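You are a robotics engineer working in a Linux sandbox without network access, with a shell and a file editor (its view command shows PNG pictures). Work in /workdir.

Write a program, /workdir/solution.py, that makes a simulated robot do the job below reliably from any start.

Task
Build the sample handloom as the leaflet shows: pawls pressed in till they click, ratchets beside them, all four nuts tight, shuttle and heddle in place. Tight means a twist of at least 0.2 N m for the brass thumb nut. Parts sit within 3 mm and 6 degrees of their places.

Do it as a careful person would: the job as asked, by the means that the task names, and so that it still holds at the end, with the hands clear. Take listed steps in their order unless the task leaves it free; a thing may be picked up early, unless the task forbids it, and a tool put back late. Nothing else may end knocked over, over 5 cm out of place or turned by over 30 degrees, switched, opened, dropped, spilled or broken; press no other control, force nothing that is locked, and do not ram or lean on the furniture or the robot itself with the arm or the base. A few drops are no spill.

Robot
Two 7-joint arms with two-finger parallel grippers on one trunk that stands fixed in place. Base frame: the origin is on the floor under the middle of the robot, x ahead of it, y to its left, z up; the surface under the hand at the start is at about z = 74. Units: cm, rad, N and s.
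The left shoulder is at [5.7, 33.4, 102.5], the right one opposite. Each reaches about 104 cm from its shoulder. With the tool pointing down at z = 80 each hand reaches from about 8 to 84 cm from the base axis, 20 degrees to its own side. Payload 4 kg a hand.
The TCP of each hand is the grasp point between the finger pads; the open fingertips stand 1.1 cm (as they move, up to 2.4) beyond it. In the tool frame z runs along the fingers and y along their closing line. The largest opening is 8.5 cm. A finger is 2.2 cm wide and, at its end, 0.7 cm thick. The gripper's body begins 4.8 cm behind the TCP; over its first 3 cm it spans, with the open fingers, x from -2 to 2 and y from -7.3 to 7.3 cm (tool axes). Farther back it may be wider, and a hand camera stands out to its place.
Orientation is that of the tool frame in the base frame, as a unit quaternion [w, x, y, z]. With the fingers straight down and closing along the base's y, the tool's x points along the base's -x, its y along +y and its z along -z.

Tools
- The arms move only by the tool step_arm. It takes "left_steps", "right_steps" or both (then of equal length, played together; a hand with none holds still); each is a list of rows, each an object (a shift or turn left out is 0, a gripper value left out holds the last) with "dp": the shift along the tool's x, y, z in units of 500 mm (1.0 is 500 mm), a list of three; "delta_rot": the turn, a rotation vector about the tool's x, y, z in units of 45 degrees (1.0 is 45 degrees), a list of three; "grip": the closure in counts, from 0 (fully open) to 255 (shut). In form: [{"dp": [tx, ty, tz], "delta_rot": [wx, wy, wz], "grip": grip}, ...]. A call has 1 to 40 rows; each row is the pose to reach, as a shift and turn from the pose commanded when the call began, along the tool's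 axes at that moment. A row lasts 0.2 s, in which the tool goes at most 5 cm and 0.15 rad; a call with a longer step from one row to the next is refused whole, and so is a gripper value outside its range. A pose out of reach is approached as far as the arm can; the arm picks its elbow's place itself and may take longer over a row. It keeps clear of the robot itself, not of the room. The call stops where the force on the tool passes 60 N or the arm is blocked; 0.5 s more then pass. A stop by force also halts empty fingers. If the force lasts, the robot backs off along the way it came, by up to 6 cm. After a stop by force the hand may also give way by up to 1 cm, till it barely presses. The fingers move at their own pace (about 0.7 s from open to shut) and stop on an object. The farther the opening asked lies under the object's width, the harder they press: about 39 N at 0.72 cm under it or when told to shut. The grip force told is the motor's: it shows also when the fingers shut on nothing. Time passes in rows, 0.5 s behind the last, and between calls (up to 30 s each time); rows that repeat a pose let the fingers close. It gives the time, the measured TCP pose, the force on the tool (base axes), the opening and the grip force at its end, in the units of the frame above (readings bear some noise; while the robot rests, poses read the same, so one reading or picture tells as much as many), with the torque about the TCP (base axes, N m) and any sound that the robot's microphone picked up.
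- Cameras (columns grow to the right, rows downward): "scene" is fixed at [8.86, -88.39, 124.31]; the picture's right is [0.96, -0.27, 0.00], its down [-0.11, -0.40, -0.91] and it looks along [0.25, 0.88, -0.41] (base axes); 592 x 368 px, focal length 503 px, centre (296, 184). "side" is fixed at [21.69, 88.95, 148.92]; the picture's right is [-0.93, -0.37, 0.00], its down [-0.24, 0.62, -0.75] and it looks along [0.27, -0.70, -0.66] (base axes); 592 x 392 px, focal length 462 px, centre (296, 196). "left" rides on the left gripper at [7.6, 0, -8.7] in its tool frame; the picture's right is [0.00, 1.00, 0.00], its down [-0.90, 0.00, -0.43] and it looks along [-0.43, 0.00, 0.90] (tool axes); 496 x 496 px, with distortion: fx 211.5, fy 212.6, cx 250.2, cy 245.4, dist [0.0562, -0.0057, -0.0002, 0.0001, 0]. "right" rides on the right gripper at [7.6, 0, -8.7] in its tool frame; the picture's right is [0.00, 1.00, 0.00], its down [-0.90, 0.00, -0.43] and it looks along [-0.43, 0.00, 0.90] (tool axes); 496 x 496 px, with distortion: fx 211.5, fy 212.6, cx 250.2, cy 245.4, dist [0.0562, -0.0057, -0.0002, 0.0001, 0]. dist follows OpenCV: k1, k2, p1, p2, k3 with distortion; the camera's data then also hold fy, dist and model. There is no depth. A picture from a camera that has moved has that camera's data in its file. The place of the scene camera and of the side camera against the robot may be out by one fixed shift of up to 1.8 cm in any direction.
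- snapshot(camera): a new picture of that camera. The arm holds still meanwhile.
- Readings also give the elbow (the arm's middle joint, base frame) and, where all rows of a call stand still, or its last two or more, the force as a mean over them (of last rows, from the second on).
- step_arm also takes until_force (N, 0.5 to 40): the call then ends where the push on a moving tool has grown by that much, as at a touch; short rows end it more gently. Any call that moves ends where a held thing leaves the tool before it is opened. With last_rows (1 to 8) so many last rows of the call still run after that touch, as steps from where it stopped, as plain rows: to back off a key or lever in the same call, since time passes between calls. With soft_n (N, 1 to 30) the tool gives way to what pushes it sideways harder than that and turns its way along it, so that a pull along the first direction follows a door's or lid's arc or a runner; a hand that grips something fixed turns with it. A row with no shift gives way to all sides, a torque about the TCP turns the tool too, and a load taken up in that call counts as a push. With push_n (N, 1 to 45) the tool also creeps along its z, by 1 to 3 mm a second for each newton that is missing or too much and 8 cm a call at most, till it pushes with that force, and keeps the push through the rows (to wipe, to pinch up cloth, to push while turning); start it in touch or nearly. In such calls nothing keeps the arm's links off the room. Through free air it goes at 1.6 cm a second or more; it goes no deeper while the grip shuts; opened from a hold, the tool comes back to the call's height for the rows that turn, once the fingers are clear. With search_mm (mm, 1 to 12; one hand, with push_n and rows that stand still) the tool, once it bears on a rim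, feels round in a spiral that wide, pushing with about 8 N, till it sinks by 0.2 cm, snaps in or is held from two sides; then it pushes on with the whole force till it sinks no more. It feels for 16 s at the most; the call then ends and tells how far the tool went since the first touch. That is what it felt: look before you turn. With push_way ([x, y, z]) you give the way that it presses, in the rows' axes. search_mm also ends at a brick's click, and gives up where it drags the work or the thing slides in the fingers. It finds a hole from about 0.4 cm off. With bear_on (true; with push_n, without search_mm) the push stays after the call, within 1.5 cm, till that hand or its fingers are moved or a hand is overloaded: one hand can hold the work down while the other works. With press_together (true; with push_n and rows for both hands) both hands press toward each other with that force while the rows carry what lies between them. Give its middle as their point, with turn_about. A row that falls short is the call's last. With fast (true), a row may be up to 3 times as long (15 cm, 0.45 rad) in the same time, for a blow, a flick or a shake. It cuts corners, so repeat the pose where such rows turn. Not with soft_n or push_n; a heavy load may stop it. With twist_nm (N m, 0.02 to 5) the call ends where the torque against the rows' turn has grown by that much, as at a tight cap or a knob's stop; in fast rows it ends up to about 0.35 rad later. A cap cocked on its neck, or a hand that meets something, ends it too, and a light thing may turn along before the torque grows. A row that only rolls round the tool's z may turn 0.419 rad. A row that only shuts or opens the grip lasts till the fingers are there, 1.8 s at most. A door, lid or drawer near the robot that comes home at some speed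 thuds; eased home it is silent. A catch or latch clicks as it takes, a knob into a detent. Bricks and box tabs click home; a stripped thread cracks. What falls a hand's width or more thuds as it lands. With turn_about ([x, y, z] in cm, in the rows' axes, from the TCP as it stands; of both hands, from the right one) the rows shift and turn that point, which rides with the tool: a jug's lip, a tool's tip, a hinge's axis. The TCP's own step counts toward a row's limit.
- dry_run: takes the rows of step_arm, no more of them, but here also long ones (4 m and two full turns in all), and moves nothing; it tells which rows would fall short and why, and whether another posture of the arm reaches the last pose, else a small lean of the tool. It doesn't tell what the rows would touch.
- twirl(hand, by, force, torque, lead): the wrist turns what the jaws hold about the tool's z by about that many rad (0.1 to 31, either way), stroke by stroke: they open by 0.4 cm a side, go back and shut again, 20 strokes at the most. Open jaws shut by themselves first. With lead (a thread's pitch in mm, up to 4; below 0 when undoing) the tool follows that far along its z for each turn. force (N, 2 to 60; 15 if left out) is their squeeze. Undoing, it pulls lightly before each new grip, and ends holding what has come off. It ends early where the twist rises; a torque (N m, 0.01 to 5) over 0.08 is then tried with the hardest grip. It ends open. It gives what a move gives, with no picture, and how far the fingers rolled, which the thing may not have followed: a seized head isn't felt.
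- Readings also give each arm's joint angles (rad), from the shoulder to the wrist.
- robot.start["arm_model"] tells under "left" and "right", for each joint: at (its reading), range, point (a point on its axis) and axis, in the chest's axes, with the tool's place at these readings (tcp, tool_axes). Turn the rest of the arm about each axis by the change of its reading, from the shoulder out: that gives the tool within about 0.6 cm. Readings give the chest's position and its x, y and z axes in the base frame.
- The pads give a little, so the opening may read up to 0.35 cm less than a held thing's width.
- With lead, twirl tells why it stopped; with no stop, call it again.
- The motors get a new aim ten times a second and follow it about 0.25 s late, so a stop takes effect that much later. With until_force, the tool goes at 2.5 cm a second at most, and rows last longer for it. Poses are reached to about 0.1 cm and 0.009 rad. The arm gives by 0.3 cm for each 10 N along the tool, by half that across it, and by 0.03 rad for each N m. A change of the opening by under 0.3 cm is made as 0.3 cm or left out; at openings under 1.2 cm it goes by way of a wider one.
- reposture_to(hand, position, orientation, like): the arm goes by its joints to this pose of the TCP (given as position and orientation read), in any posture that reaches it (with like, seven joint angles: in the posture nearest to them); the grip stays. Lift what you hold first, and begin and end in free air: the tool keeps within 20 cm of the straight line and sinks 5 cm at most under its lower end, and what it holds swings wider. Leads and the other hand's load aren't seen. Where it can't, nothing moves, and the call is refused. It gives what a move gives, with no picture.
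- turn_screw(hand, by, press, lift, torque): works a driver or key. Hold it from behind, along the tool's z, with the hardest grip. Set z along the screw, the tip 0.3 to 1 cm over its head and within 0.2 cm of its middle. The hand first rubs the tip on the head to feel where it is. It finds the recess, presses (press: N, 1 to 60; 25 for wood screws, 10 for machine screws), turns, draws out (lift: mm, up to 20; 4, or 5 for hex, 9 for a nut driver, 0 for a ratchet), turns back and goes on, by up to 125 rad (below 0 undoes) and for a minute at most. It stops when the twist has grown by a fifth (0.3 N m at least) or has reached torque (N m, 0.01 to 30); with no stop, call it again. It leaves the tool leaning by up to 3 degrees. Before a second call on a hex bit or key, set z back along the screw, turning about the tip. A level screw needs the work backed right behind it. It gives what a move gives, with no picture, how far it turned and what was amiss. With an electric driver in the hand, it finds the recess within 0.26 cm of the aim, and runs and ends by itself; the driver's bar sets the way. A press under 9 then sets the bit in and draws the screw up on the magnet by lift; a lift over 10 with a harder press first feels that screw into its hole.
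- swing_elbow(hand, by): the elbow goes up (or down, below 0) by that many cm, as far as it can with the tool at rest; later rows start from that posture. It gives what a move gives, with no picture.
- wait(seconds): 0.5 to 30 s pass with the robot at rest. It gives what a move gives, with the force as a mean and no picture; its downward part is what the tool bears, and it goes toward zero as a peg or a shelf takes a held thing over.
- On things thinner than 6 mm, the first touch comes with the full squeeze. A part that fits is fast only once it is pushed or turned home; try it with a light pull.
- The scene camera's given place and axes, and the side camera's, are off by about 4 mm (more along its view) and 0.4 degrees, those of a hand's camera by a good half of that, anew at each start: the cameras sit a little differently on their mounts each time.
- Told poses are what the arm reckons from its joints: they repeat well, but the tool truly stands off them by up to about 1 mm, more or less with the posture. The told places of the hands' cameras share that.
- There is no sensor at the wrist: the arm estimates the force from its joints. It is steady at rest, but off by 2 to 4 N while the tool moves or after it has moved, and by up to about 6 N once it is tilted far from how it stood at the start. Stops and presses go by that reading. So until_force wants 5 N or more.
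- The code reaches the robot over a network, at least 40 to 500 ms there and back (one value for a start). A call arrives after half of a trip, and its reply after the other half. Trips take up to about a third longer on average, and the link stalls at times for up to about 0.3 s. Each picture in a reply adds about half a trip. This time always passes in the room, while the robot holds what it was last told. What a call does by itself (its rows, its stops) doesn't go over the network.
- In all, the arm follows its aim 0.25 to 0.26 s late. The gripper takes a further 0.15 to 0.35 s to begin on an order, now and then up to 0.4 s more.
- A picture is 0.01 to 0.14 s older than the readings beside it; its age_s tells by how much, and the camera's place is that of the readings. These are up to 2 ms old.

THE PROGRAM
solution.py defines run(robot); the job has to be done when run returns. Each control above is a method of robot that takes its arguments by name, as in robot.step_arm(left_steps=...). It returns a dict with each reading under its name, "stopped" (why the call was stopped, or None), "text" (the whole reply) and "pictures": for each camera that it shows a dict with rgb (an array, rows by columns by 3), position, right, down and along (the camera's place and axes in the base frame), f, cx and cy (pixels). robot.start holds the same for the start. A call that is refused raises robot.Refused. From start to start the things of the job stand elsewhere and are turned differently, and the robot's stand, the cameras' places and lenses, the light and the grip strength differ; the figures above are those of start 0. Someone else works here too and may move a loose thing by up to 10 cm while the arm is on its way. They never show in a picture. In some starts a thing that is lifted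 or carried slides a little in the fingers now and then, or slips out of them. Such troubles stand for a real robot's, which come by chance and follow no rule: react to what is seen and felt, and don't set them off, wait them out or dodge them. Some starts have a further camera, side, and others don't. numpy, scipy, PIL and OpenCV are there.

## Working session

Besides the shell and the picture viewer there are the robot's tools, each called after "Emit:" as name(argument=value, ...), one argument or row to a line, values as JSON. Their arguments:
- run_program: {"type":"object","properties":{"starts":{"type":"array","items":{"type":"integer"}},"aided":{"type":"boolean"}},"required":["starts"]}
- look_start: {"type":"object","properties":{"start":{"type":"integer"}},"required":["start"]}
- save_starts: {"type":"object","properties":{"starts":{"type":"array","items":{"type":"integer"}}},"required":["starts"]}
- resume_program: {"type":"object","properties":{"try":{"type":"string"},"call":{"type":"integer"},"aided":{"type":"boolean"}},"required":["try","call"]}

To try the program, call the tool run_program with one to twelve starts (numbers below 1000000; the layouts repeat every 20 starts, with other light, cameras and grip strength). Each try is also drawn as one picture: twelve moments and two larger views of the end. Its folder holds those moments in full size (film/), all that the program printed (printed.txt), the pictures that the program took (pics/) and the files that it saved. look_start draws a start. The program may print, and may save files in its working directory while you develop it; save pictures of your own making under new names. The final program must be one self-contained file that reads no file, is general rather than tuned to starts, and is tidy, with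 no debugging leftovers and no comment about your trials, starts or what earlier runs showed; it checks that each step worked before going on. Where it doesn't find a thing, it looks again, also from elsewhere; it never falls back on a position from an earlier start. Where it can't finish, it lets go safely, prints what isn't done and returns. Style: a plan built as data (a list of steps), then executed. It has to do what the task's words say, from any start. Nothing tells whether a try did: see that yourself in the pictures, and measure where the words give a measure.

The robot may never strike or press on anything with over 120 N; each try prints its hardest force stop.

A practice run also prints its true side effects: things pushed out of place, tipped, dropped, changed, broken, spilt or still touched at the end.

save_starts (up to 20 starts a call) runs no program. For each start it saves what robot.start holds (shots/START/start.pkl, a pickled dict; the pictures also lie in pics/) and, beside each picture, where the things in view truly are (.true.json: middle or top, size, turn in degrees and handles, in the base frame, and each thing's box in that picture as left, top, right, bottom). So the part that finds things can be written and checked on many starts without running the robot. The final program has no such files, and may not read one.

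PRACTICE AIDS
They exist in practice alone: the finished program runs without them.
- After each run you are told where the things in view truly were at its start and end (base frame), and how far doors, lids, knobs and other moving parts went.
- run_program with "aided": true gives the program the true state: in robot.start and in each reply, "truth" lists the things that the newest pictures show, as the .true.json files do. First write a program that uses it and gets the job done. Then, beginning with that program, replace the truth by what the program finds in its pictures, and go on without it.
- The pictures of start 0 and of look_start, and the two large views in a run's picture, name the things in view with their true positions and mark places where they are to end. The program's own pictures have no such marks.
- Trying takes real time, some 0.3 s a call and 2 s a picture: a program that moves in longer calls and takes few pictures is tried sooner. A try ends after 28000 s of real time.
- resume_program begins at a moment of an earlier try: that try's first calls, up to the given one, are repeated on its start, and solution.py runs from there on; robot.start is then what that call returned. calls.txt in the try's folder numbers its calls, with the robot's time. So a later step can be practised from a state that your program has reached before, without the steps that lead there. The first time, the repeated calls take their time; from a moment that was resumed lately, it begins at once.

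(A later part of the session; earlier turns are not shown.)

```bash
cd /workdir && cat src/j_build.py
```

```text
# ---------------------------------------------------------------- building

THREAD_PITCH, NUT_TORQUE = 1.0, 0.3


@dataclass
class Step:
    """One part to put in, with its seat in the base's frame.

    It slides down till it stands off its seat by so much, and counts as down within the slack.
    It may be wriggled round its swivel point. The push is given in the grip.
    Secure takes the part home and tells whether it got there.
    """
    name: str
    kind: Kind
    seat: np.ndarray
    slack: float = 0.45
    stands_off: float = 0.0
    swivel: tuple = None
    push: float = 0.0
    secure: object = None


def squared(pose, hold):
    """A part's pose in the tool's frame once the pads have centred and squared it."""
    axis = pose[:3, :3] @ hold.axis
    out = spin(np.cross(axis, Y * np.sign(axis[1]))) @ pose
    pinched = apply(inv(pose), (0, 0, finger_tip(hold.width) - 0.7))
    pinched += hold.axis * (hold.axis @ (hold.point - pinched))
    out[:3, 3] = apply(pose, pinched) * (1, 0, 1) - out[:3, :3] @ pinched
    return out


class Builder(Finder):
    """Puts the parts together."""

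    # -- taking and setting down

    def take(self, part, move, views):
        """Looks once more from just over the part, closes on it and lifts it straight up."""
        hand, kind, hold = move.hand, part.kind, move.grasp.hold
        self.travel(hand, move.start @ move.approach @ shift(0, 0, -STANDOFF), move.opening)
        view, others = hand.look(), self.solids(part)
        level = levelled(kind, move.start)[1] < 1
        fit = fit_pose(views + [view], kind.shape, move.start, others,
                       leeway((0.02, 0.02, 5) if level else 3, 0.3), (4, 3, 2, 2))
        last = fit_pose([view], kind.shape, fit.pose, others, leeway(0.3, 0.08), (4, 3, 2))
        DBG('  take', hand.name, ypr(fit.pose), 'by', ypr(inv(move.start) @ fit.pose), fit.support, last.support, last.count)  #dbg
        if last.support < 0.42 and last.count > 12:
            raise Trouble(f"the {kind.name} is no longer where it was")
        tool = fit.pose @ move.approach
        hand.move(tool @ shift(0, 0, 0.5 - STANDOFF))
        hand.move(tool, 0.4, until_force=9)
        if gap(hand.pose, tool)[0] > 0.35:
            DBG('  blocked', ypr(inv(tool) @ hand.pose), hand.force)  #dbg
            raise Trouble(f"the fingers do not get round the {kind.name}")
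        hand.grip(0)
        DBG('  held', hand.opening, ypr(inv(tool) @ hand.pose), hand.force)  #dbg
        if abs(hand.opening - hold.width) > 0.35:
            hand.grip(max(move.opening, hand.opening + LET_GO))
            raise Trouble(f"the {kind.name} is not squarely between the fingers")
        self.loose.remove(part)
        self.held = held = Held(kind, squared(inv(hand.pose) @ fit.pose, hold), width=hold.width, origin=fit.pose)
        DBG('  ref')  #dbg
        held.trace = traced(hand.look(), kind.shape, hand.pose @ held.pose, others)
        on_loom = fit.pose[2, 3] > BASE_Z + 1.5 and gap(fit.pose, self.base)[0] < 18
        hand.lift(max(3, kind.entry + 1.5) if on_loom else 3)
        self.still_held()

    def check_hold(self, view):
        """Measures how the part has slid down or swung between the pads. Returns whether it still sits well."""
        hand, held = self.hand, self.held
        T, closing, pivot = hand.pose @ held.pose, hand.pose[:3, 1], hand.pose @ shift(0, 0, 1.5)
        best = rate_pose([view], held.trace, T)
        still = best  #dbg
        if best.count < 20:
            return True
        if best.support < 0.72:
            down = unit(closing[2] * closing - Z)
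            fit = best_of(rate_pose([view], held.trace, shift(drop * down) @ T) for drop in np.arange(-0.6, 1.4, 0.05))
            best = fit if fit.support > max(0.55, best.support + 0.1) else best
        if best.support < 0.5:
            hold = leeway((0.05, 4, 0.05), (0.5, 0.01, 0.06), frame(view.eye, closing, T[:3, 3] - view.eye))
            jolts = [shift(step, 0, 0) @ turn(Y, angle) for step in (0, -0.5, 0.5) for angle in (0, -6, 6, -15, 15)]
            fit = best_of(fit_pose([view], held.trace, pivot @ jolt @ inv(pivot) @ T, hold=hold, reaches=(10, 7, 5, 3, 2, 2))
                          for jolt in jolts)
            best = fit if fit.support > best.support + 0.17 else best
        DBG('  in hand', *((ypr(inv(pivot) @ f.pose @ inv(T) @ pivot)[[0, 2, 4]], f.support) for f in ([still] if best is still else [still, best])), still.count)  #dbg
        held.pose = inv(hand.pose) @ best.pose
        distance, angle = gap(T, best.pose)
        return best.support > 0.36 and distance < (0.9 if held.kind.small else 2.5) and angle < 12

    def tool_for(self, pose, rise=0.0):
        return shift(0, 0, rise) @ pose @ inv(self.held.pose)

    def height_over(self, pose):
        return (self.hand.pose @ self.held.pose)[2, 3] - pose[2, 3]

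    def lower(self, goal, entry, slack, search_mm=3):
        """Lets the held part down onto its goal, feeling for the way in where it bears on a rim."""
        hand = self.hand
        hand.move(self.tool_for(goal, entry + 0.6), 1.5)
        hand.move(self.tool_for(goal, entry + 0.4))
        hand.move(self.tool_for(goal, -0.4), 0.15, until_force=6)
        DBG('  lowered', (hand.pose @ self.held.pose - goal)[:3, 3], hand.force)  #dbg
        if search_mm and self.height_over(goal) > slack:
            hand.press(7, 3)
            DBG('  pushed', (hand.pose @ self.held.pose - goal)[:3, 3])  #dbg
        before = np.inf
        while search_mm and slack < self.height_over(goal) < before - 0.3:
            self.still_held()
            before = self.height_over(goal)
            hand.press(8, 3, search_mm=search_mm)
            DBG('  searched', (hand.pose @ self.held.pose - goal)[:3, 3], brief(hand.reply)[17:200])  #dbg
        self.still_held()
        return self.height_over(goal) <= slack

    def wriggle(self, point):
        """Swings the held part a little to and fro round one of its points while it is pushed down."""
        hand = self.hand
        hub = shift(apply(hand.pose @ self.held.pose, point))
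        swings = [hub @ turn(Z, 4 * np.sin(k * np.pi / 8)) @ inv(hub) @ hand.pose for k in range(1, 17)]
        hand.play(swings, push_n=8, push_way=list(-hand.pose[2, :3]))
        self.still_held()

    def let_go(self):
        """Opens the fingers and draws back. Returns the part, which is then a loose one."""
        hand, part = self.hand, Part(self.held.kind, self.hand.pose @ self.held.pose, handled=True)
        hand.grip(self.held.width + LET_GO)
        self.held = None
        self.loose.append(part)
        hand.draw_back(STANDOFF)
        return part

    def set_down(self, end, anyhow=False):
        kind = self.held.kind
        self.travel(self.hand, self.tool_for(end, 3))
        self.check_hold(self.hand.look())
        if not self.lower(end, 0.8 if kind.small else 1.8, 0.6, 0 if kind.small else 3) and not anyhow:
            self.hand.lift(2)
            raise Trouble("something is in the way on the felt")
        part = self.let_go()
        part.pose = kind.tidied(levelled(kind, part.pose)[0])

    def put_aside(self, seat):
        """Sets the held part down on free felt, or else where it came from."""
        hand, held = self.hand, self.held
        planner = Planner(self, Part(held.kind, hand.pose @ held.pose))
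        ends, index = (), None
        if held.kind.small:
            ends, costs = planner.resting_places(seat[:3, 3], [(np.eye(4), 0)] + [(rest, 4) for rest in held.kind.rests[1:]])
            tools = ends.reshape(-1, 4, 4) @ inv(held.pose)
            costs = costs + leaning(tools, 30, 62) + turning(tools, hand.pose)
            index = planner.easiest(hand, tools, costs, (held.width + LET_GO,), 3, 40)[1]
        end = held.origin if index is None else ends[index]
        self.trying = hand, self.tool_for(end)
        self.set_down(end, anyhow=True)

    # -- putting in

    def aim(self, seat, rise):
        """Brings the held part over its seat and measures both by the camera."""
        for _ in range(3):
            self.travel(self.hand, self.tool_for(self.base @ seat, rise))
            view, before = self.hand.look(), self.base
            if not self.check_hold(view):
                raise Trouble(f"the {self.held.kind.name} has slid too far in the fingers")
            if not self.follow_loom([view], self.load()):
                self.find_loom()
            elif gap(before, self.base)[0] < 1:
                return
        raise Trouble("the loom does not stay in sight")

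    def put_in(self, step, seat):
        """Puts the held part into its seat, aiming first from over the top of the loom."""
        hand, kind = self.hand, step.kind
        over_all = STUD_TOP + 2 - apply(seat, kind.shape.skin)[:, 2].min()
        if over_all > kind.entry + 3 and hand.arm.posture(self.tool_for(self.base @ seat, over_all + 1)) is not None:
            self.aim(seat, over_all)
        for attempt in range(4):
            self.aim(seat, kind.entry + 1.5)
            goal = shift(0, 0, step.stands_off) @ self.base @ seat
            down = self.lower(goal, kind.entry - step.stands_off, step.slack, 3 + attempt // 2)
            if down and step.swivel and self.height_over(goal) > 0.13:
                self.wriggle(step.swivel)
                DBG('  wriggled', (hand.pose @ self.held.pose - goal)[:3, 3])  #dbg
                down = self.height_over(goal) < 0.25
            if down:
                if step.push and not hand.clicked and tilt_of(-hand.pose[:3, 2]) < 5:
                    hand.press(step.push)
                return
            hand.lift(kind.entry + 1.5 - self.height_over(self.base @ seat))
            self.still_held()
        raise Trouble(f"the {step.name} does not go in")

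    def stand_over(self, step, height, opening):
        """Takes the handier hand upright over the part just built. Returns the pose with its tips at this height."""
        def tool(y):
            return frame(apply(self.base @ step.seat, (height + finger_tip(opening)) * Z), y, -Z)

        planner, tools = Planner(self, self.built[-1]), np.array([tool(T[:3, 1]) for T in turns(Z, 30)])
        (_, index, _), hand = min(((planner.easiest(hand, tools, turning(tools, hand.pose) + (hand is not self.hand),
                                                    (opening,), STANDOFF, 25), hand) for hand in self.hands),
                                  key=lambda option: option[0][0])
        if index is None:
            raise Trouble(f"no hand gets at the {step.name} from above")
        self.call_on(hand)
        self.travel(hand, shift(0, 0, STANDOFF) @ tools[index], opening)
        if not self.follow_loom([hand.look()]):
            raise Trouble("the loom is not where it was")
        return tool(hand.pose[:3, 1])

    def press_home(self, step):
        """Presses on a pawl's top with the shut fingers till it clicks, unless it has already."""
        for force in (35, 45):
            if not any(hand.clicked for hand in self.hands):
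                tool = self.stand_over(step, 3, 0)
                self.hand.move(shift(0, 0, 1.2) @ tool, 1.5)
                self.hand.move(shift(0, 0, -0.3) @ tool, 0.15, until_force=7)
                self.hand.press(force, 8)
                self.hand.draw_back(STANDOFF)
                self.hand.grip(3)
                DBG('  pressed', force, self.hand.clicked)  #dbg
        return any(hand.clicked for hand in self.hands)

    def tighten(self, step):
        """Runs a nut down its thread till it is tight on its block."""
        opening = NUTS.holds[0].width + 1
        tool = self.stand_over(step, 0.1, opening)
        hand, rolled = self.hand, 0
        hand.move(shift(0, 0, STANDOFF - 1) @ tool)
        for _ in range(6):
            hand.move(tool, 0.4, until_force=12)
            reply = hand.call("twirl", hand=hand.name, by=25, lead=THREAD_PITCH, torque=NUT_TORQUE)
            rolled += reply.get("fingers rolled", 0)
            DBG('  twirled', (hand.pose - tool)[:3, 3], hand.force, brief(reply))  #dbg
            if hand.opening < opening - 0.5:
                hand.grip(opening)
            tight = "rose to the torque" in reply["text"]
            if tight and rolled > 30:
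                break
            tool = frame(tool[:3, 3] * Z + hand.pose[:3, 3] * (1, 1, 0), hand.pose[:3, 1], -Z)
            tool = at_height(tool, BASE_Z + step.seat[2, 3] + finger_tip(opening) + 0.1 - min(rolled, 25) / 90)
        hand.draw_back(STANDOFF)
        return tight and self.lies_in(self.built[-1], step.seat, 0.28)

    # -- the steps

    def choose(self, part, step):
        """The move to the seat, or one to the felt where that is much the easier. Tells which it is."""
        planner, seat = Planner(self, part), self.base @ step.seat
        if not planner.can_take():
            return Move(NEVER), False
        if part.kind is not step.kind:
            return planner.out_of_the_way(), False
        direct, detour = planner.to_seat(seat), 12 if part.handled else 2.5
        if direct.hand is None or part.kind.small and direct.cost > detour + 1.5:
            aside = planner.to_felt(seat)
            if aside.hand is not None and (direct.hand is None or aside.cost + detour < direct.cost):
                aside.cost += detour
                return aside, False
        return direct, True

    def attempt(self, step, part):
        """Takes one part on by one move. Returns whether it is then in its seat."""
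        move, views = self.choose(part, step)[0], None
        hand = move.hand or self.nearest_hand(part.pose[:3, 3])
        for _ in range(3):
            views = self.examine(hand, part, None if move.hand is None else move.start @ move.approach)
            if views is None:
                return False
            move, direct = self.choose(part, step)
            if move.hand in (hand, None):
                break
            hand = move.hand
        if move.hand is not self.hand:
            raise Trouble(f"no hand can take the {part.kind.name} as it lies")
        DBG('move', step.name, hand.name, direct, move.cost, ypr(move.start @ move.approach), ypr(move.end @ move.grasp.tool), move.grasp.hold.point, move.opening)  #dbg
        self.trying = hand, move.start @ move.approach
        self.take(part, move, views)
        self.trying = hand, move.end @ move.grasp.tool
        if not direct:
            self.set_down(move.end)
            return False
        seat = inv(self.base) @ move.end
        for each in self.hands:
            each.clicked = False
        self.put_in(step, seat)
        part, play = self.let_go(), 0.35 if step.secure else 0.2
        if not (step.push and hand.clicked or self.lies_in(part, shift(0, 0, step.stands_off) @ seat, play)):
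            raise Trouble(f"the {step.name} is not in its place")
        self.loose.remove(part)
        self.built.append(Part(step.kind, seat))
        return True

    def next_part(self, step):
        """The part that lies in the seat's way, else the easiest one for the step or one that hems that in."""
        seat = self.base @ step.seat
        if not any(part.kind is step.kind for part in self.loose):
            self.seek([step.kind], self.nearest_hand(seat[:3, 3]), seat[:3, 3])
        for part in self.loose:
            if part.solids().room(apply(seat, step.kind.shape.skin)) < 0.1:
                return part
        parts = [part for part in self.loose if part.kind is step.kind]
        costs = [self.choose(part, step)[0].cost + 2 * part.troubles - 3 * part.handled for part in parts]
        if min(costs) > 15:
            for part, other in itertools.product(parts, self.loose):
                if (other.kind.small and other.kind is not step.kind and gap(part.pose, other.pose)[0] < 14
                        and not Planner(self, part).can_take() and Planner(self, part, other).can_take()
                        and self.choose(other, step)[0].hand is not None):
                    return other
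        return parts[np.argmin(costs)]

    def install(self, step):
        """Does one step, going on from where things stand after each trouble."""
        placed, part, trouble, troubles = False, None, None, 0
        for _ in range(16):
            try:
                if trouble:
                    self.recover(step, part, trouble, afresh=troubles in (3, 6) and not placed)
                trouble = self.trying = None
                if not placed:
                    part = self.next_part(step)
                    placed = self.attempt(step, part)
                if placed and step.secure and not step.secure(self, step):
                    raise Trouble(f"the {step.name} has not gone home")
                if placed:
                    return
            except Trouble as error:
                print(f"{step.name}: {error}")
                trouble, troubles = error, troubles + (3 if isinstance(error, Lost) else 1)
                if troubles > 8:
                    break
        raise Unfinished(f"the {step.name} could not be put in")

    def recover(self, step, part, trouble, afresh):
        """Empties the hand, takes it clear and looks at what may have changed."""
        hand = self.hand
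        if self.trying and not isinstance(trouble, Slipped):
            self.failed.append(self.trying)
        self.trying = None
        if part in self.loose:
            part.troubles += 1
        if isinstance(trouble, Slipped):
            lost, self.held = self.held, None
            hand.move(shift(0, 0, 3) @ hand.pose, opening=5)
            self.seek([lost.kind], hand, apply(hand.pose, lost.pose[:3, 3]), lost.origin)
        elif self.held:
            self.put_aside(self.base @ step.seat)
        else:
            hand.draw_back(2)
        self.find_loom()
        if afresh:
            self.survey_again()

    def draw_base_near(self):
        """Slides the base a little where a stud is out of an upright hand's easy reach."""
        studs = apply(self.base, [(s * STUD_X, t * STUD_Y, 0) for s in SIDES for t in SIDES])
        part, things = Part(BASES, self.base), self.solids(with_loom=False).floors(False)

        def cost(step):
            reach = max(min(norm((stud + step - hand.arm.shoulder)[:2]) for hand in self.hands) for stud in studs)
            blocked = things.room(apply(shift(step) @ self.base, BASE.skin)) < 0.45
            return max(reach, 69) + 0.15 * norm(step) + NEVER * blocked

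        steps = [np.array((x, y, 0)) for x in np.arange(-3.3, 0.1, 0.3) for y in np.arange(-3, 3.1, 0.5) if np.hypot(x, y) < 4]
        step = min(steps, key=cost)
        if cost(np.zeros(3)) < 70.3 or cost(step) > cost(np.zeros(3)):
            return
        base, self.base = self.base, None
        move = Planner(self, part).best_move(np.array([shift(step) @ base]), most=40)
        self.base = base
        DBG('shift base', step, cost(step), move.cost)  #dbg
        if move.hand is None:
            raise Unfinished("the base is too far off")
        hand, tool = move.hand, move.start @ move.approach
        self.call_on(hand)
        self.travel(hand, tool @ shift(0, 0, -STANDOFF), move.opening)
        if self.follow_loom([hand.look()]):
            hand.move(self.base @ move.grasp.tool, 0.6, until_force=9)
            hand.grip(0)
            if abs(hand.opening - move.grasp.hold.width) < 0.35:
                before = hand.pose
                hand.move(shift(step) @ hand.pose, 0.4, until_force=20)
                self.base = shift((hand.pose - before)[:3, 3] * (1, 1, 0)) @ self.base
            hand.grip(move.grasp.hold.width + LET_GO)
            hand.draw_back(STANDOFF)
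        self.find_loom()

    def stand_clear(self):
        """Lets go of what is held, as low as it can, and takes both hands away."""
        if self.held:
            self.hand.move(at_height(self.hand.pose, TABLE_Z + 2), 0.3, until_force=7)
            self.let_go()
        for hand in self.working:
            self.rest(hand)
```

```bash
cd /workdir && cat src/a_geom.py src/b_kit.py src/e_kinds.py src/k_leaflet.py
```

```text
"""Builds the sample handloom from its kit with two arms and their hand cameras.

Lengths are in cm, angles in degrees unless named otherwise; a pose is a 4 x 4 matrix.
"""
import copy
import functools
import itertools
from dataclasses import dataclass, replace

import cv2
import numpy as np
from scipy import ndimage
from scipy.spatial.transform import Rotation

# ---------------------------------------------------------------- poses and solids

X, Y, Z = np.eye(3)
norm = np.linalg.norm
inv = np.linalg.inv


def unit(v):
    return v / np.maximum(norm(v, axis=-1, keepdims=True), 1e-9)


def shift(*xyz):
    T = np.eye(4)
    T[:3, 3] = np.ravel(xyz)
    return T


def spin(rotvec):
    T = np.eye(4)
    T[:3, :3] = cv2.Rodrigues(np.asarray(rotvec, float))[0]
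    return T


def turn(axis, degrees):
    return spin(np.radians(degrees) * np.asarray(axis, float))


def frame(origin, y, z):
    """The pose with this origin and z axis whose y axis is nearest to y."""
    T = shift(origin)
    z = unit(np.asarray(z, float))
    x = unit(np.cross(y, z))
    T[:3, :3] = np.column_stack([x, np.cross(z, x), z])
    return T


def apply(T, points):
    return np.asarray(points) @ T[:3, :3].T + T[:3, 3]


def rotvec_between(A, B):
    """The turn from A to B about A's axes, in rad."""
    return Rotation.from_matrix(A[:3, :3].T @ B[:3, :3]).as_rotvec()


def gap(A, B):
    """Distance and angle between two poses."""
    return norm(A[:3, 3] - B[:3, 3]), np.degrees(norm(rotvec_between(A, B)))


def blend(A, B, share):
    T = A @ spin(share * rotvec_between(A, B))
    T[:3, 3] = A[:3, 3] + share * (B[:3, 3] - A[:3, 3])
    return T


def nudged(T, twist):
    """T turned about its own origin (rad) and shifted, both along the room's axes."""
    out = spin(twist[:3]) @ T
    out[:3, 3] = T[:3, 3] + twist[3:]
    return out


def at_height(T, z):
    return shift(0, 0, z - T[2, 3]) @ T


def tilt_of(axis):
    return np.degrees(np.arccos(np.clip(axis[2], -1, 1)))


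class Solids:
    """A union of boxes and of rods (cylinders along their own z)."""

    def __init__(self, poses=(), halves=(), is_rod=()):
        self.poses = np.asarray(poses, float).reshape(-1, 4, 4)
        self.halves = np.asarray(halves, float).reshape(-1, 3)
        self.is_rod = np.asarray(is_rod, bool)

    def __len__(self):
        return len(self.halves)

    def __add__(self, other):
        return Solids(np.concatenate([self.poses, other.poses]), np.concatenate([self.halves, other.halves]),
                      np.concatenate([self.is_rod, other.is_rod]))

    def __getitem__(self, keep):
        return Solids(self.poses[keep], self.halves[keep], self.is_rod[keep])

    def moved(self, T):
        return Solids(T @ self.poses, self.halves, self.is_rod)

    def local(self, points):
        return (points[None] - self.poses[:, None, :3, 3]) @ self.poses[:, :3, :3]

    def distances(self, points):
        """Signed distance from each solid (rows) to each point (columns)."""
        p = np.abs(self.local(np.atleast_2d(points)))
        q = p - self.halves[:, None]
        rod = self.is_rod
        q[rod, :, 0] = np.hypot(p[rod, :, 0], p[rod, :, 1]) - self.halves[rod, :1]
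        q[rod, :, 1] = -1e3
        return np.sqrt((np.maximum(q, 0) ** 2).sum(2)) + np.minimum(q.max(2), 0)

    def distance(self, points):
        return self.distances(points).min(0, initial=1e3)

    def floors(self, wanted=True):
        """The wide flat solids that things lie on, or all the others."""
        return self[(self.halves[:, :2].min(1) > 15) == wanted]

    def near(self, point, radius):
        return self[self.distances(point)[:, 0] < radius]

    def room(self, points, extra=0.0, enough=2.5):
        """The least distance from the points to a solid, less their extra; larger ones count as enough."""
        low, high = points.min(0), points.max(0)
        reach = np.einsum("nij,nj->ni", np.abs(self.poses[:, :3, :3]), self.halves) + enough + np.max(extra)
        centres = self.poses[:, :3, 3]
        close = ((centres + reach > low) & (centres - reach < high)).all(1)
        if not close.any():
            return enough
        inside = ((points > (centres - reach)[close].min(0)) & (points < (centres + reach)[close].max(0))).all(1)
        return (self[close].distance(points[inside]) - (extra + np.zeros(len(points)))[inside]).min(initial=enough)

    def hides(self, points, eye, slack=0.03):
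        """Which points a solid hides from the eye."""
        eyes = self.local(eye[None])[:, 0]
        along = (self.poses[:, :3, 3] - eye) @ unit(points - eye).T
        i, j = np.nonzero(along ** 2 > (eyes ** 2 - (self.halves + 0.2) ** 2).sum(1)[:, None])
        o = np.einsum("ni,nij->jn", points[j] - self.poses[i, :3, 3], self.poses[i, :3, :3])
        d, half = eyes[i].T - o, self.halves[i].T - slack
        d[np.abs(d) < 1e-9] = 1e-9
        a, b = (-half - o) / d, (half - o) / d
        enter, leave = np.minimum(a, b).max(0, initial=0), np.maximum(a, b).min(0, initial=1)
        nearest = np.clip(-(o * d)[:2].sum(0) / (d * d)[:2].sum(0), enter, leave)
        hit = (enter < leave) & (~self.is_rod[i] | (norm((o + nearest * d)[:2], axis=0) < half[0]))
        return np.bincount(j[hit], minlength=len(points)) > 0

    def skin(self, step):
        """Points on the outside, about a step apart."""
        out = []
        for T, half, rod in zip(self.poses, self.halves, self.is_rod):
            axes = [np.linspace(-h, h, int(np.ceil(2 * h / step)) + 1) for h in half]
            p = np.stack(np.meshgrid(*axes), -1).reshape(-1, 3)
            p = p[(np.abs(p) > half - 1e-6).any(1)]
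            if rod:
                p[:, :2] = unit(p[:, :2]) * np.abs(p[:, :2]).max(1, keepdims=True)
            out.append(apply(T, p))
        out = np.concatenate(out)
        return out[self.distance(out) > -0.05]


def union(items):
    return sum(items, Solids())


def span(extent):
    return np.array([-extent, extent] if np.isscalar(extent) else sorted(extent), float)


def box(x, y, z):
    """A box from its extents, each a pair of limits or a half width."""
    limits = np.array([span(x), span(y), span(z)])
    return Solids(shift(limits.mean(1)), np.diff(limits)[:, 0] / 2, [False])


def rod(axis, extent, radius, through=(0, 0, 0)):
    low, high = span(extent)
    T = frame(np.add(through, axis * (low + high) / 2), np.roll(axis, -1), axis)
    return Solids(T, [radius, radius, (high - low) / 2], [True])


def bar(a, b, half_x, half_y):
    """A box from point a to point b, both in a plane of constant x."""
    a, b = np.array(a, float), np.array(b, float)
    return Solids(frame((a + b) / 2, np.cross(b - a, X), b - a), [half_x, half_y, norm(b - a) / 2], [False])


def circle(T, radius, step):
    angle = np.linspace(0, 2 * np.pi, max(12, int(2 * np.pi * radius / step)), endpoint=False)
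    c, s, o = np.cos(angle), np.sin(angle), np.zeros_like(angle)
    return apply(T, radius * np.c_[c, s, o]), np.c_[-s, c, o] @ T[:3, :3].T


def holes(radius, *centres):
    return [circle(shift(centre), radius, 0.1) for centre in centres]


def ring(quarter, z, step):
    """Points and tangents of a level outline that is the same in all four quarters, from the corners of one."""
    points, tangents = [], []
    for signs in itertools.product((-1, 1), repeat=2):
        corners = np.c_[np.multiply(quarter, signs), np.full(len(quarter), z)]
        for a, b in zip(corners, corners[1:]):
            count = max(3, round(norm(b - a) / step))
            points.append(a + np.outer((np.arange(count) + 0.5) / count, b - a))
            tangents.append(np.tile(unit(b - a), (count, 1)))
    return np.concatenate(points), np.concatenate(tangents)


class Shape:
    """A rigid thing: its solids, and points on their edges and on further lines that mark it."""

    def __init__(self, solids, marks=(), step=0.35, sharp=True):
        self.solids, self.step = solids, step
        self.skin = solids.skin(0.6)
        self.size = norm(self.skin, axis=1).max()
        extents = np.ptp(self.skin, axis=0)
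        self.long_axis = np.eye(3)[extents.argmax()] * (extents.max() > max(20, 2 * np.median(extents)))
        found = list(marks) + [self._edges_of(i) for i in range(len(solids)) if sharp]
        self.points, self.tangents = (np.concatenate(column) for column in zip(*found))

    @staticmethod
    def joined(members):
        """One shape from several, each given with its pose."""
        whole = copy.copy(members[0][0])
        whole.solids = union(shape.solids.moved(T) for shape, T in members)
        whole.points = np.concatenate([apply(T, shape.points) for shape, T in members])
        whole.tangents = np.concatenate([shape.tangents @ T[:3, :3].T for shape, T in members])
        return whole

    def slides(self):
        """Shifts along a long shape, which its long edges hardly show."""
        return [shift(step * self.long_axis) for step in (-1.8, -0.9, 0.9, 1.8) if self.long_axis.any()]

    def _edges_of(self, i):
        T, half = self.solids.poses[i], self.solids.halves[i]
        if self.solids.is_rod[i]:
            ends = [circle(T @ shift(0, 0, side * half[2]), half[0], self.step) for side in (-1, 1)]
            return [np.concatenate(column) for column in zip(*ends)]
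        points, tangents = [], []
        for a, sb, sc in itertools.product(range(3), (-1, 1), (-1, 1)):
            b, c = (a + 1) % 3, (a + 2) % 3
            count = max(1, round(2 * half[a] / self.step))
            p = np.zeros((count, 3))
            p[:, a] = half[a] * ((2 * np.arange(count) + 1) / count - 1)
            p[:, b], p[:, c] = sb * half[b], sc * half[c]
            p = apply(T, p)
            filled = sum(self.solids.distance(p + 0.01 * (u * T[:3, b] + v * T[:3, c])) < 0
                         for u, v in itertools.product((-1, 1), repeat=2))
            p = p[filled % 2 == 1]
            points.append(p)
            tangents.append(np.tile(T[:3, a], (len(p), 1)))
        return np.concatenate(points), np.concatenate(tangents)

    def outline(self, eye):
        """Edge points and their tangents that show from the eye, in the shape's frame."""
        points, tangents = [self.points], [self.tangents]
        rods = self.solids[self.solids.is_rod]
        for T, (radius, _, half), e in zip(rods.poses, rods.halves, rods.local(eye[None])[:, 0]):
            count = max(1, round(2 * half / self.step))
            z = half * ((2 * np.arange(count) + 1) / count - 1)
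            spread = np.arccos(min(1, radius / max(norm(e[:2]), 1e-6)))
            for angle in np.arctan2(e[1], e[0]) + np.array([-spread, spread]):
                points.append(apply(T, np.outer(z, Z) + radius * np.array([np.cos(angle), np.sin(angle), 0])))
                tangents.append(np.tile(T[:3, 2], (count, 1)))
        points, tangents = np.concatenate(points), np.concatenate(tangents)
        shows = ~self.solids.hides(points, eye, 0.01)
        return points[shows], tangents[shows]


# ---------------------------------------------------------------- the kit and the hand

TABLE_Z = 74.0
STUD_X, STUD_Y, STUD_TOP = 7.2, 11.5, 8.2
SOCKET_X, SOCKET_Y = 7.06, -14.15
AXLE_X, SHUTTLE_X = 10.0, -3.8
BASE_THICK, BOARD_THICK = 1.6, 0.8
BASE_Z = TABLE_Z + BOARD_THICK + BASE_THICK
SIDES = (-1, 1)


def make_base():
    z = (-BASE_THICK, 0)
    socket = (SOCKET_Y - 0.63, SOCKET_Y + 0.63)
    solids = box(12.5, (8.5, 13.2), z) + box(12.5, (-8.5, socket[1]), z) + box(12.5, (socket[0], -15.65), z)
    solids += box(SOCKET_X - 0.63, socket, z)
    for s in SIDES:
        solids += box((7 * s, 12.5 * s), 8.5, z) + box(((SOCKET_X + 0.63) * s, 12.5 * s), socket, z)
        solids += union(rod(Z, (0, STUD_TOP), 0.3, (s * STUD_X, t * STUD_Y, 0)) for t in SIDES)
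    return Shape(solids, step=0.6)


def make_cheek():
    solids = box(12.2, 1, (-2.5, 1.0))
    for s in SIDES:
        for x0, x1, top in ((1.25, 2.35, 2.5), (2.35, 5.27, 1.9), (5.27, 9.37, 2.5), (9.37, 10.63, 1.65), (10.63, 12.2, 2.5)):
            solids += box((s * x0, s * x1), 1, (1.0, top))
        solids += box(1.25, (0.57 * s, s), (1.0, 2.5))
    return Shape(solids, holes(0.36, (-STUD_X, 0, 2.5), (STUD_X, 0, 2.5)), step=0.5)


def make_beam():
    sections = (((13.45, 12.8), 1.08), ((12.8, -13.3), 0.59), (10.4, 1.25), (8.6, 1.53),
                ((-13.3, -14.5), 2.1), ((-14.5, -16.35), 1.42))
    return Shape(union(rod(Y, extent, radius) for extent, radius in sections), step=0.5)


def make_bearing():
    solids = box(2.9, 1, (-0.4, 0.7)) + box((-2.9, 0.3), 1, (-0.7, -0.4)) + box((1.7, 2.9), 1, (-0.7, -0.4))
    return Shape(solids, holes(0.36, (-1.8, 0, -0.7), (-1.8, 0, 0.7)))


def make_post():
    solids = box(1.15, 0.45, (-2.7, -1.4)) + box(1.8, 1, (-1.4, -0.3)) + box(1.8, (0.55, 1), (-0.3, 2.7))
    return Shape(solids + union(box((0.68 * s, 1.8 * s), (-1, 0.55), (-0.3, 2.7)) for s in SIDES))


def make_heddle():
    solids = union(box(0.6, 11.95, (3.0 * s, 4.4 * s)) + box(0.6, (10.15 * s, 11.95 * s), 3.0) for s in SIDES)
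    joints = [ring(((0, y), (0.6, y)), 4.4, 0.15) for y in (10.15, 11.95)]
    return Shape(solids + box(0.03, 10.15, 3.0), joints, step=0.6)


def make_shuttle():
    stick, yarn = ((1.3, 0), (1.3, 13.2), (0.6, 13.2), (0, 12.72)), ((1.08, 0), (1.08, 8.3), (0.72, 10), (0, 10))
    edges = [ring(quarter, s * z, 0.7) for quarter, z in ((stick, 0.22), (yarn, 0.3)) for s in SIDES]
    return Shape(box(1.3, 13.2, 0.22) + box(0.7, 9, 0.55), edges, sharp=False)


BASE, CHEEK, BEAM, BEARING = make_base(), make_cheek(), make_beam(), make_bearing()
POST, HEDDLE, SHUTTLE = make_post(), make_heddle(), make_shuttle()
PAWL = Shape(box(0.6, 0.6, 3.0))
NUT = Shape(rod(Z, 0.8, 1.33), holes(0.29, (0, 0, -0.8), (0, 0, 0.8)), step=0.25)

# The tray that the kit comes on and what stands round it, from the middle of the base's top as it is laid out.
TABLE = box(90, 120, (-12, TABLE_Z - BASE_Z))
BOARD = box((-20.85, 14.05), (-45.75, 42.25), (TABLE_Z - BASE_Z, -BASE_THICK))
HOLDERS = union(box(half_x, half_y, (-BASE_THICK, top)).moved(shift(x, y, 0)) for x, y, half_x, half_y, top in (
    (10, 33.7, 2.25, 1.2, 0), (10, 39.2, 2.25, 1.2, 0), (-17, -6.8, 1.3, 1.3, 0), (-17, -12.8, 1.3, 1.3, 0),
    (0, 27.2, 7, 0.35, 0), (0, 29.2, 7, 0.35, 0), (-11.3, -35.8, 0.5, 1.75, -0.3), (11.3, -35.8, 0.5, 1.75, -0.3),
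    (-16.3, -21.2, 0.5, 1.6, 0.9), (6.7, -21.2, 0.5, 1.6, 0.9), (-16.3, -28.9, 0.5, 1.6, 0.9), (6.7, -28.9, 0.5, 1.6, 0.9)))
HEDDLE_IN_RACK = shift(0, 28.2, 2.75) @ turn(Z, 90)
LEAFLET = box((0, 16), (-24.5, 18.5), (-2, 31)).moved(shift(15.3, 0, -2.2) @ turn(Y, 29.4)) + box((24, 48), (-24.5, 18.5), (-3, 10))
RAGS = box((8, 29), (46, 68), (-3, 0.6)) + box((10, 29), (-49.5, -68), (-3, 0))


def finger_tip(opening):
    """How far the fingertips stand beyond the TCP."""
    return np.sqrt(5.75 ** 2 - (opening / 2 - 0.57) ** 2) - 3.3


def pads(opening):
    tip = finger_tip(opening)
    return union(box(1.1, (s * opening / 2, s * (opening / 2 + 0.75)), (tip - 3.8, tip)) for s in SIDES)


def links(opening):
    """The links that carry the pads, in the tool's frame."""
    tip, pad = finger_tip(opening), opening / 2
    knuckle = np.interp(opening, (0, 4, 8.5), (-6.4, -7.3, -8.8))
    out = Solids()
    for s in SIDES:
        joint = (0, s * (pad + 2.55), tip - 5.1)
        out += bar((0, s * (pad + 0.6), tip - 3.6), joint, 1.4, 0.55)
        out += bar((0, s * (pad + 0.75), tip - 4.1), (0, s * 1.3, -7.8), 1.95, 0.6)
        out += bar(joint, (0, s * 6.1, knuckle), 1.4, 0.55)
    return out


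PALM = box(3.0, 3.8, (-6.3, -9)) + box(1.4, 6.7, (-7.5, -9.5)) + rod(Z, (-8, -14), 3.8)
WRIST = (rod(Z, (-14, -34), 4.7) + box((3.5, 10.3), 1.8, (-7.8, -13)) + box((4, 7.5), 4.6, (-14, -18.5))
         + box((-6, -3.5), 2.2, (-8, -13)))
BODY_SKIN = (PALM + WRIST).skin(1.6)


def gripper(opening):
    return pads(opening) + links(opening) + PALM


@functools.lru_cache(None)
def hand_skin(opening):
    """Points on the hand, and the extra room that each wants: none at the pads, most at the wrist."""
    groups = (pads(opening).skin(0.45), 0), (links(opening).skin(0.9), 0.15), (BODY_SKIN, 0.9)
    return np.concatenate([p for p, _ in groups]), np.concatenate([np.full(len(p), extra) for p, extra in groups])


# ---------------------------------------------------------------- the kinds of part

@dataclass
class Hold:
    """A way to take a part: the point between the pads, the line they close on, how far the tips may pass it."""
    point: tuple
    axis: np.ndarray
    width: float
    bites: tuple
    cost: float = 0.0


@dataclass(eq=False)
class Kind:
    """Twins are the turns that leave a part as it was, flips those that only leave it looking much the same.

    Rests are the ways it may lie, the right way up first. The core is what has the materials' colours.
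    The entry is how far over its seat it first meets the loom.
    """
    name: str
    shape: Shape
    materials: dict
    twins: list
    flips: list
    rests: list
    holds: list
    entry: float = 0.0
    core: Solids = None

    def __post_init__(self):
        core = self.core or self.shape.solids
        points = np.random.default_rng(0).uniform(self.shape.skin.min(0) - 1.2, self.shape.skin.max(0) + 1.2, (9000, 3))
        distance = core.distance(points)
        self.inside, self.around = points[distance < -0.1][:100], points[(distance > 0.45) & (distance < 1.1)][:160]
        self.outward = unit(np.column_stack([core.distance(self.around + 0.1 * axis) - core.distance(self.around)
                                             for axis in (X, Y, Z)]))
        self.ups = np.array([(rest @ twin)[2, :3] for rest in self.rests for twin in self.twins])
        self.small = self.shape.size < 10

    def tidied(self, T):
        """The same pose, with a round part spun so that its frame lies as level as it can."""
        if self.shape is BEAM:
            return frame(T[:3, 3], T[:3, 1], Z - T[2, 1] * T[:3, 1])
        if self.shape is NUT:
            axis = T[:3, 2] * np.copysign(1, T[2, 2])
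            return frame(T[:3, 3], np.cross(Z, axis) if tilt_of(axis) > 0.5 else Y, axis)
        return T


def turns(axis, step):
    return [turn(axis, angle) for angle in range(0, 360, step)]


def either_end_up(poses):
    return poses + [turn(X, 180) @ T for T in poses]


SAME = [np.eye(4)]
HALF_TURNS = SAME + [turn(axis, 180) for axis in (Z, X, Y)]
ANY_FACE = SAME + [turn(X, 90), turn(X, -90), turn(Y, 90), turn(Y, -90), turn(X, 180)]
LEANS = [T for angle in (45, 25, 65) for T in (turn(X, angle), turn(Y, angle), turn(X, 90) @ turn(Z, angle))]
DARK = {"dark wood": 1, "pale wood": 0.04}

BASES = Kind("base", BASE, {"pale wood": 1, "brass": 0.5}, SAME, HALF_TURNS[:2], SAME,
             [Hold((-9.75, 1, -0.8), X, 5.5, (0.3,))], core=BASE.solids[~BASE.solids.is_rod])
PAWLS = Kind("pawl", PAWL, {"red": 1, "orange": 0.3}, either_end_up(turns(Z, 90)), turns(Z, 30)[:3], ANY_FACE[:2],
             [Hold((0, 0, 0.4), Y, 1.2, (0.9, 0.3, -0.1)), Hold((0, 0, 1.7), Y, 1.2, (0.9, 0.3, -0.1, -0.4), 1)], 1.1)
CHEEKS = Kind("cheek", CHEEK, {"red wood": 1, "red": 0.8, "orange": 0.6, "dark wood": 0.5, "pale wood": 0.15},
              turns(Z, 180), HALF_TURNS[::2], ANY_FACE[:3],
              [Hold((0, 0, 1.5), Y, 2.0, (1.4, 0.8, 0.3)), Hold((4.6, 0, 0.5), Y, 2.0, (1.2,), 3),
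               Hold((7.3, 0, 0.5), Y, 2.0, (1.2,), 6), Hold((0, 0, 0), Z, 5.0, (0.6,), 4)], 8.2)
CLOTH_BEAMS, WARP_BEAMS = (Kind(name, BEAM, {material: 1}, turns(Y, 10), HALF_TURNS[:2], SAME,
                                [Hold((0, -2, 0), X, 3.05, (0.9,))], 1.6, rod(Y, 8.6, 1.53))
                           for name, material in (("cloth beam", "green"), ("warp beam", "cream")))
BEARINGS = Kind("bearing block", BEARING, DARK, SAME, HALF_TURNS, ANY_FACE,
                [Hold((-1.5, 0, 0), Y, 2.0, (0.35, 0, -0.3)), Hold((-2.1, 0, 0), Y, 2.0, (0.35, 0), 0.4),
                 Hold((0, 0, 0), Y, 2.0, (0.35, 0, -0.3), 1), Hold((1.6, 0, 0), Y, 2.0, (0.35, 0), 1.5),
                 Hold((0, 0, 0), X, 5.8, (0.35, 0, -0.3), 3)], 3.2)
NUTS = Kind("thumb nut", NUT, {"brass": 1}, either_end_up(turns(Z, 30)),
            SAME + [turn(axis, 50 * s) for axis in (X, Y) for s in SIDES], ANY_FACE[:2],
            [Hold((0, 0, 0), Y, 2.56, (0.3, 0, -0.3))], 1.8)
POSTS = Kind("heddle block", POST, DARK, SAME, [shift(0, 0, 0.65) @ T @ shift(0, 0, -0.65) for T in HALF_TURNS], ANY_FACE,
             [Hold((0, 0, 1.1), X, 3.6, (0.6, 0.2, -0.2)), Hold((0, 0, 1.1), Y, 2.0, (0.6, 0.2), 0.7),
              Hold((0, 0, -0.2), X, 3.6, (0.6, 0.2), 1), Hold((0, 0, 0), Z, 5.4, (0.6, 0.2), 2)], 1.3)
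SHUTTLES = Kind("shuttle", SHUTTLE, {"orange": 1, "red wood": 0.5, "red": 0.5}, turns(Z, 180), SAME, SAME,
                [Hold((0, 0, 0), X, 2.6, (0.55, 0.3))], 0.6, box(0.95, 10, 0.5))
HEDDLES = Kind("heddle", HEDDLE, {"grey": 1, "cream": 1, "dark wood": 0.6, "pale wood": 0.15}, turns(Z, 180), SAME, SAME,
               [Hold((0, 0, 3.7), X, 1.2, (0.7,))], 3.4, box(0.5, 10.15, 3))


# ---------------------------------------------------------------- the leaflet

ENDS, FLANKS = {"back": 1, "front": -1}, {"left": 1, "right": -1}


def facing(s):
    return turn(Z, 0 if s > 0 else 180)


PLAN = [
    *(Step(f"{end} pawl", PAWLS, shift(s * SOCKET_X, SOCKET_Y, 1.9), stands_off=0.1, push=30, secure=Builder.press_home)
      for end, s in ENDS.items()),
    *(Step(f"{flank} cheek", CHEEKS, shift(0, t * STUD_Y, 2.5)) for flank, t in FLANKS.items()),
    Step("warp beam", WARP_BEAMS, shift(AXLE_X, 0, 4.72), slack=0.25),
    Step("cloth beam", CLOTH_BEAMS, shift(-AXLE_X, 0, 4.72), slack=0.25),
    *(Step(f"{end} {flank} bearing block", BEARINGS, shift(s * (STUD_X + 1.8), t * STUD_Y, 5.7) @ facing(s),
           slack=0.7, swivel=(-1.8, 0, 0)) for flank, t in FLANKS.items() for end, s in ENDS.items()),
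    *(Step(f"{end} {flank} nut", NUTS, shift(s * STUD_X, t * STUD_Y, 7.2), stands_off=0.62, secure=Builder.tighten)
      for flank, t in FLANKS.items() for end, s in ENDS.items()),
    *(Step(f"{flank} heddle block", POSTS, shift(0, t * STUD_Y, 6.4) @ facing(t)) for flank, t in FLANKS.items()),
    Step("shuttle", SHUTTLES, shift(SHUTTLE_X, 0, 4.75), slack=0.25),
    Step("heddle", HEDDLES, shift(0, 0, 10.2)),
]


def run(robot):
    builder, to_do = Builder(robot), list(PLAN)
    try:
        builder.survey()
        builder.draw_base_near()
        while to_do:
            builder.install(to_do[0])
            print(f"{to_do.pop(0).name}: done")
            DBG('time', builder.hand.reply['time_s'], 'cpu', time.process_time(), 'MB', resource.getrusage(0).ru_maxrss // 1024)  #dbg
    except (Trouble, Unfinished) as reason:
        print(f"Stopped: {reason}. Not done: {', '.join(step.name for step in to_do)}.")
    try:
        builder.stand_clear()
    except Trouble as reason:
        print(f"The hands are not clear: {reason}.")
```

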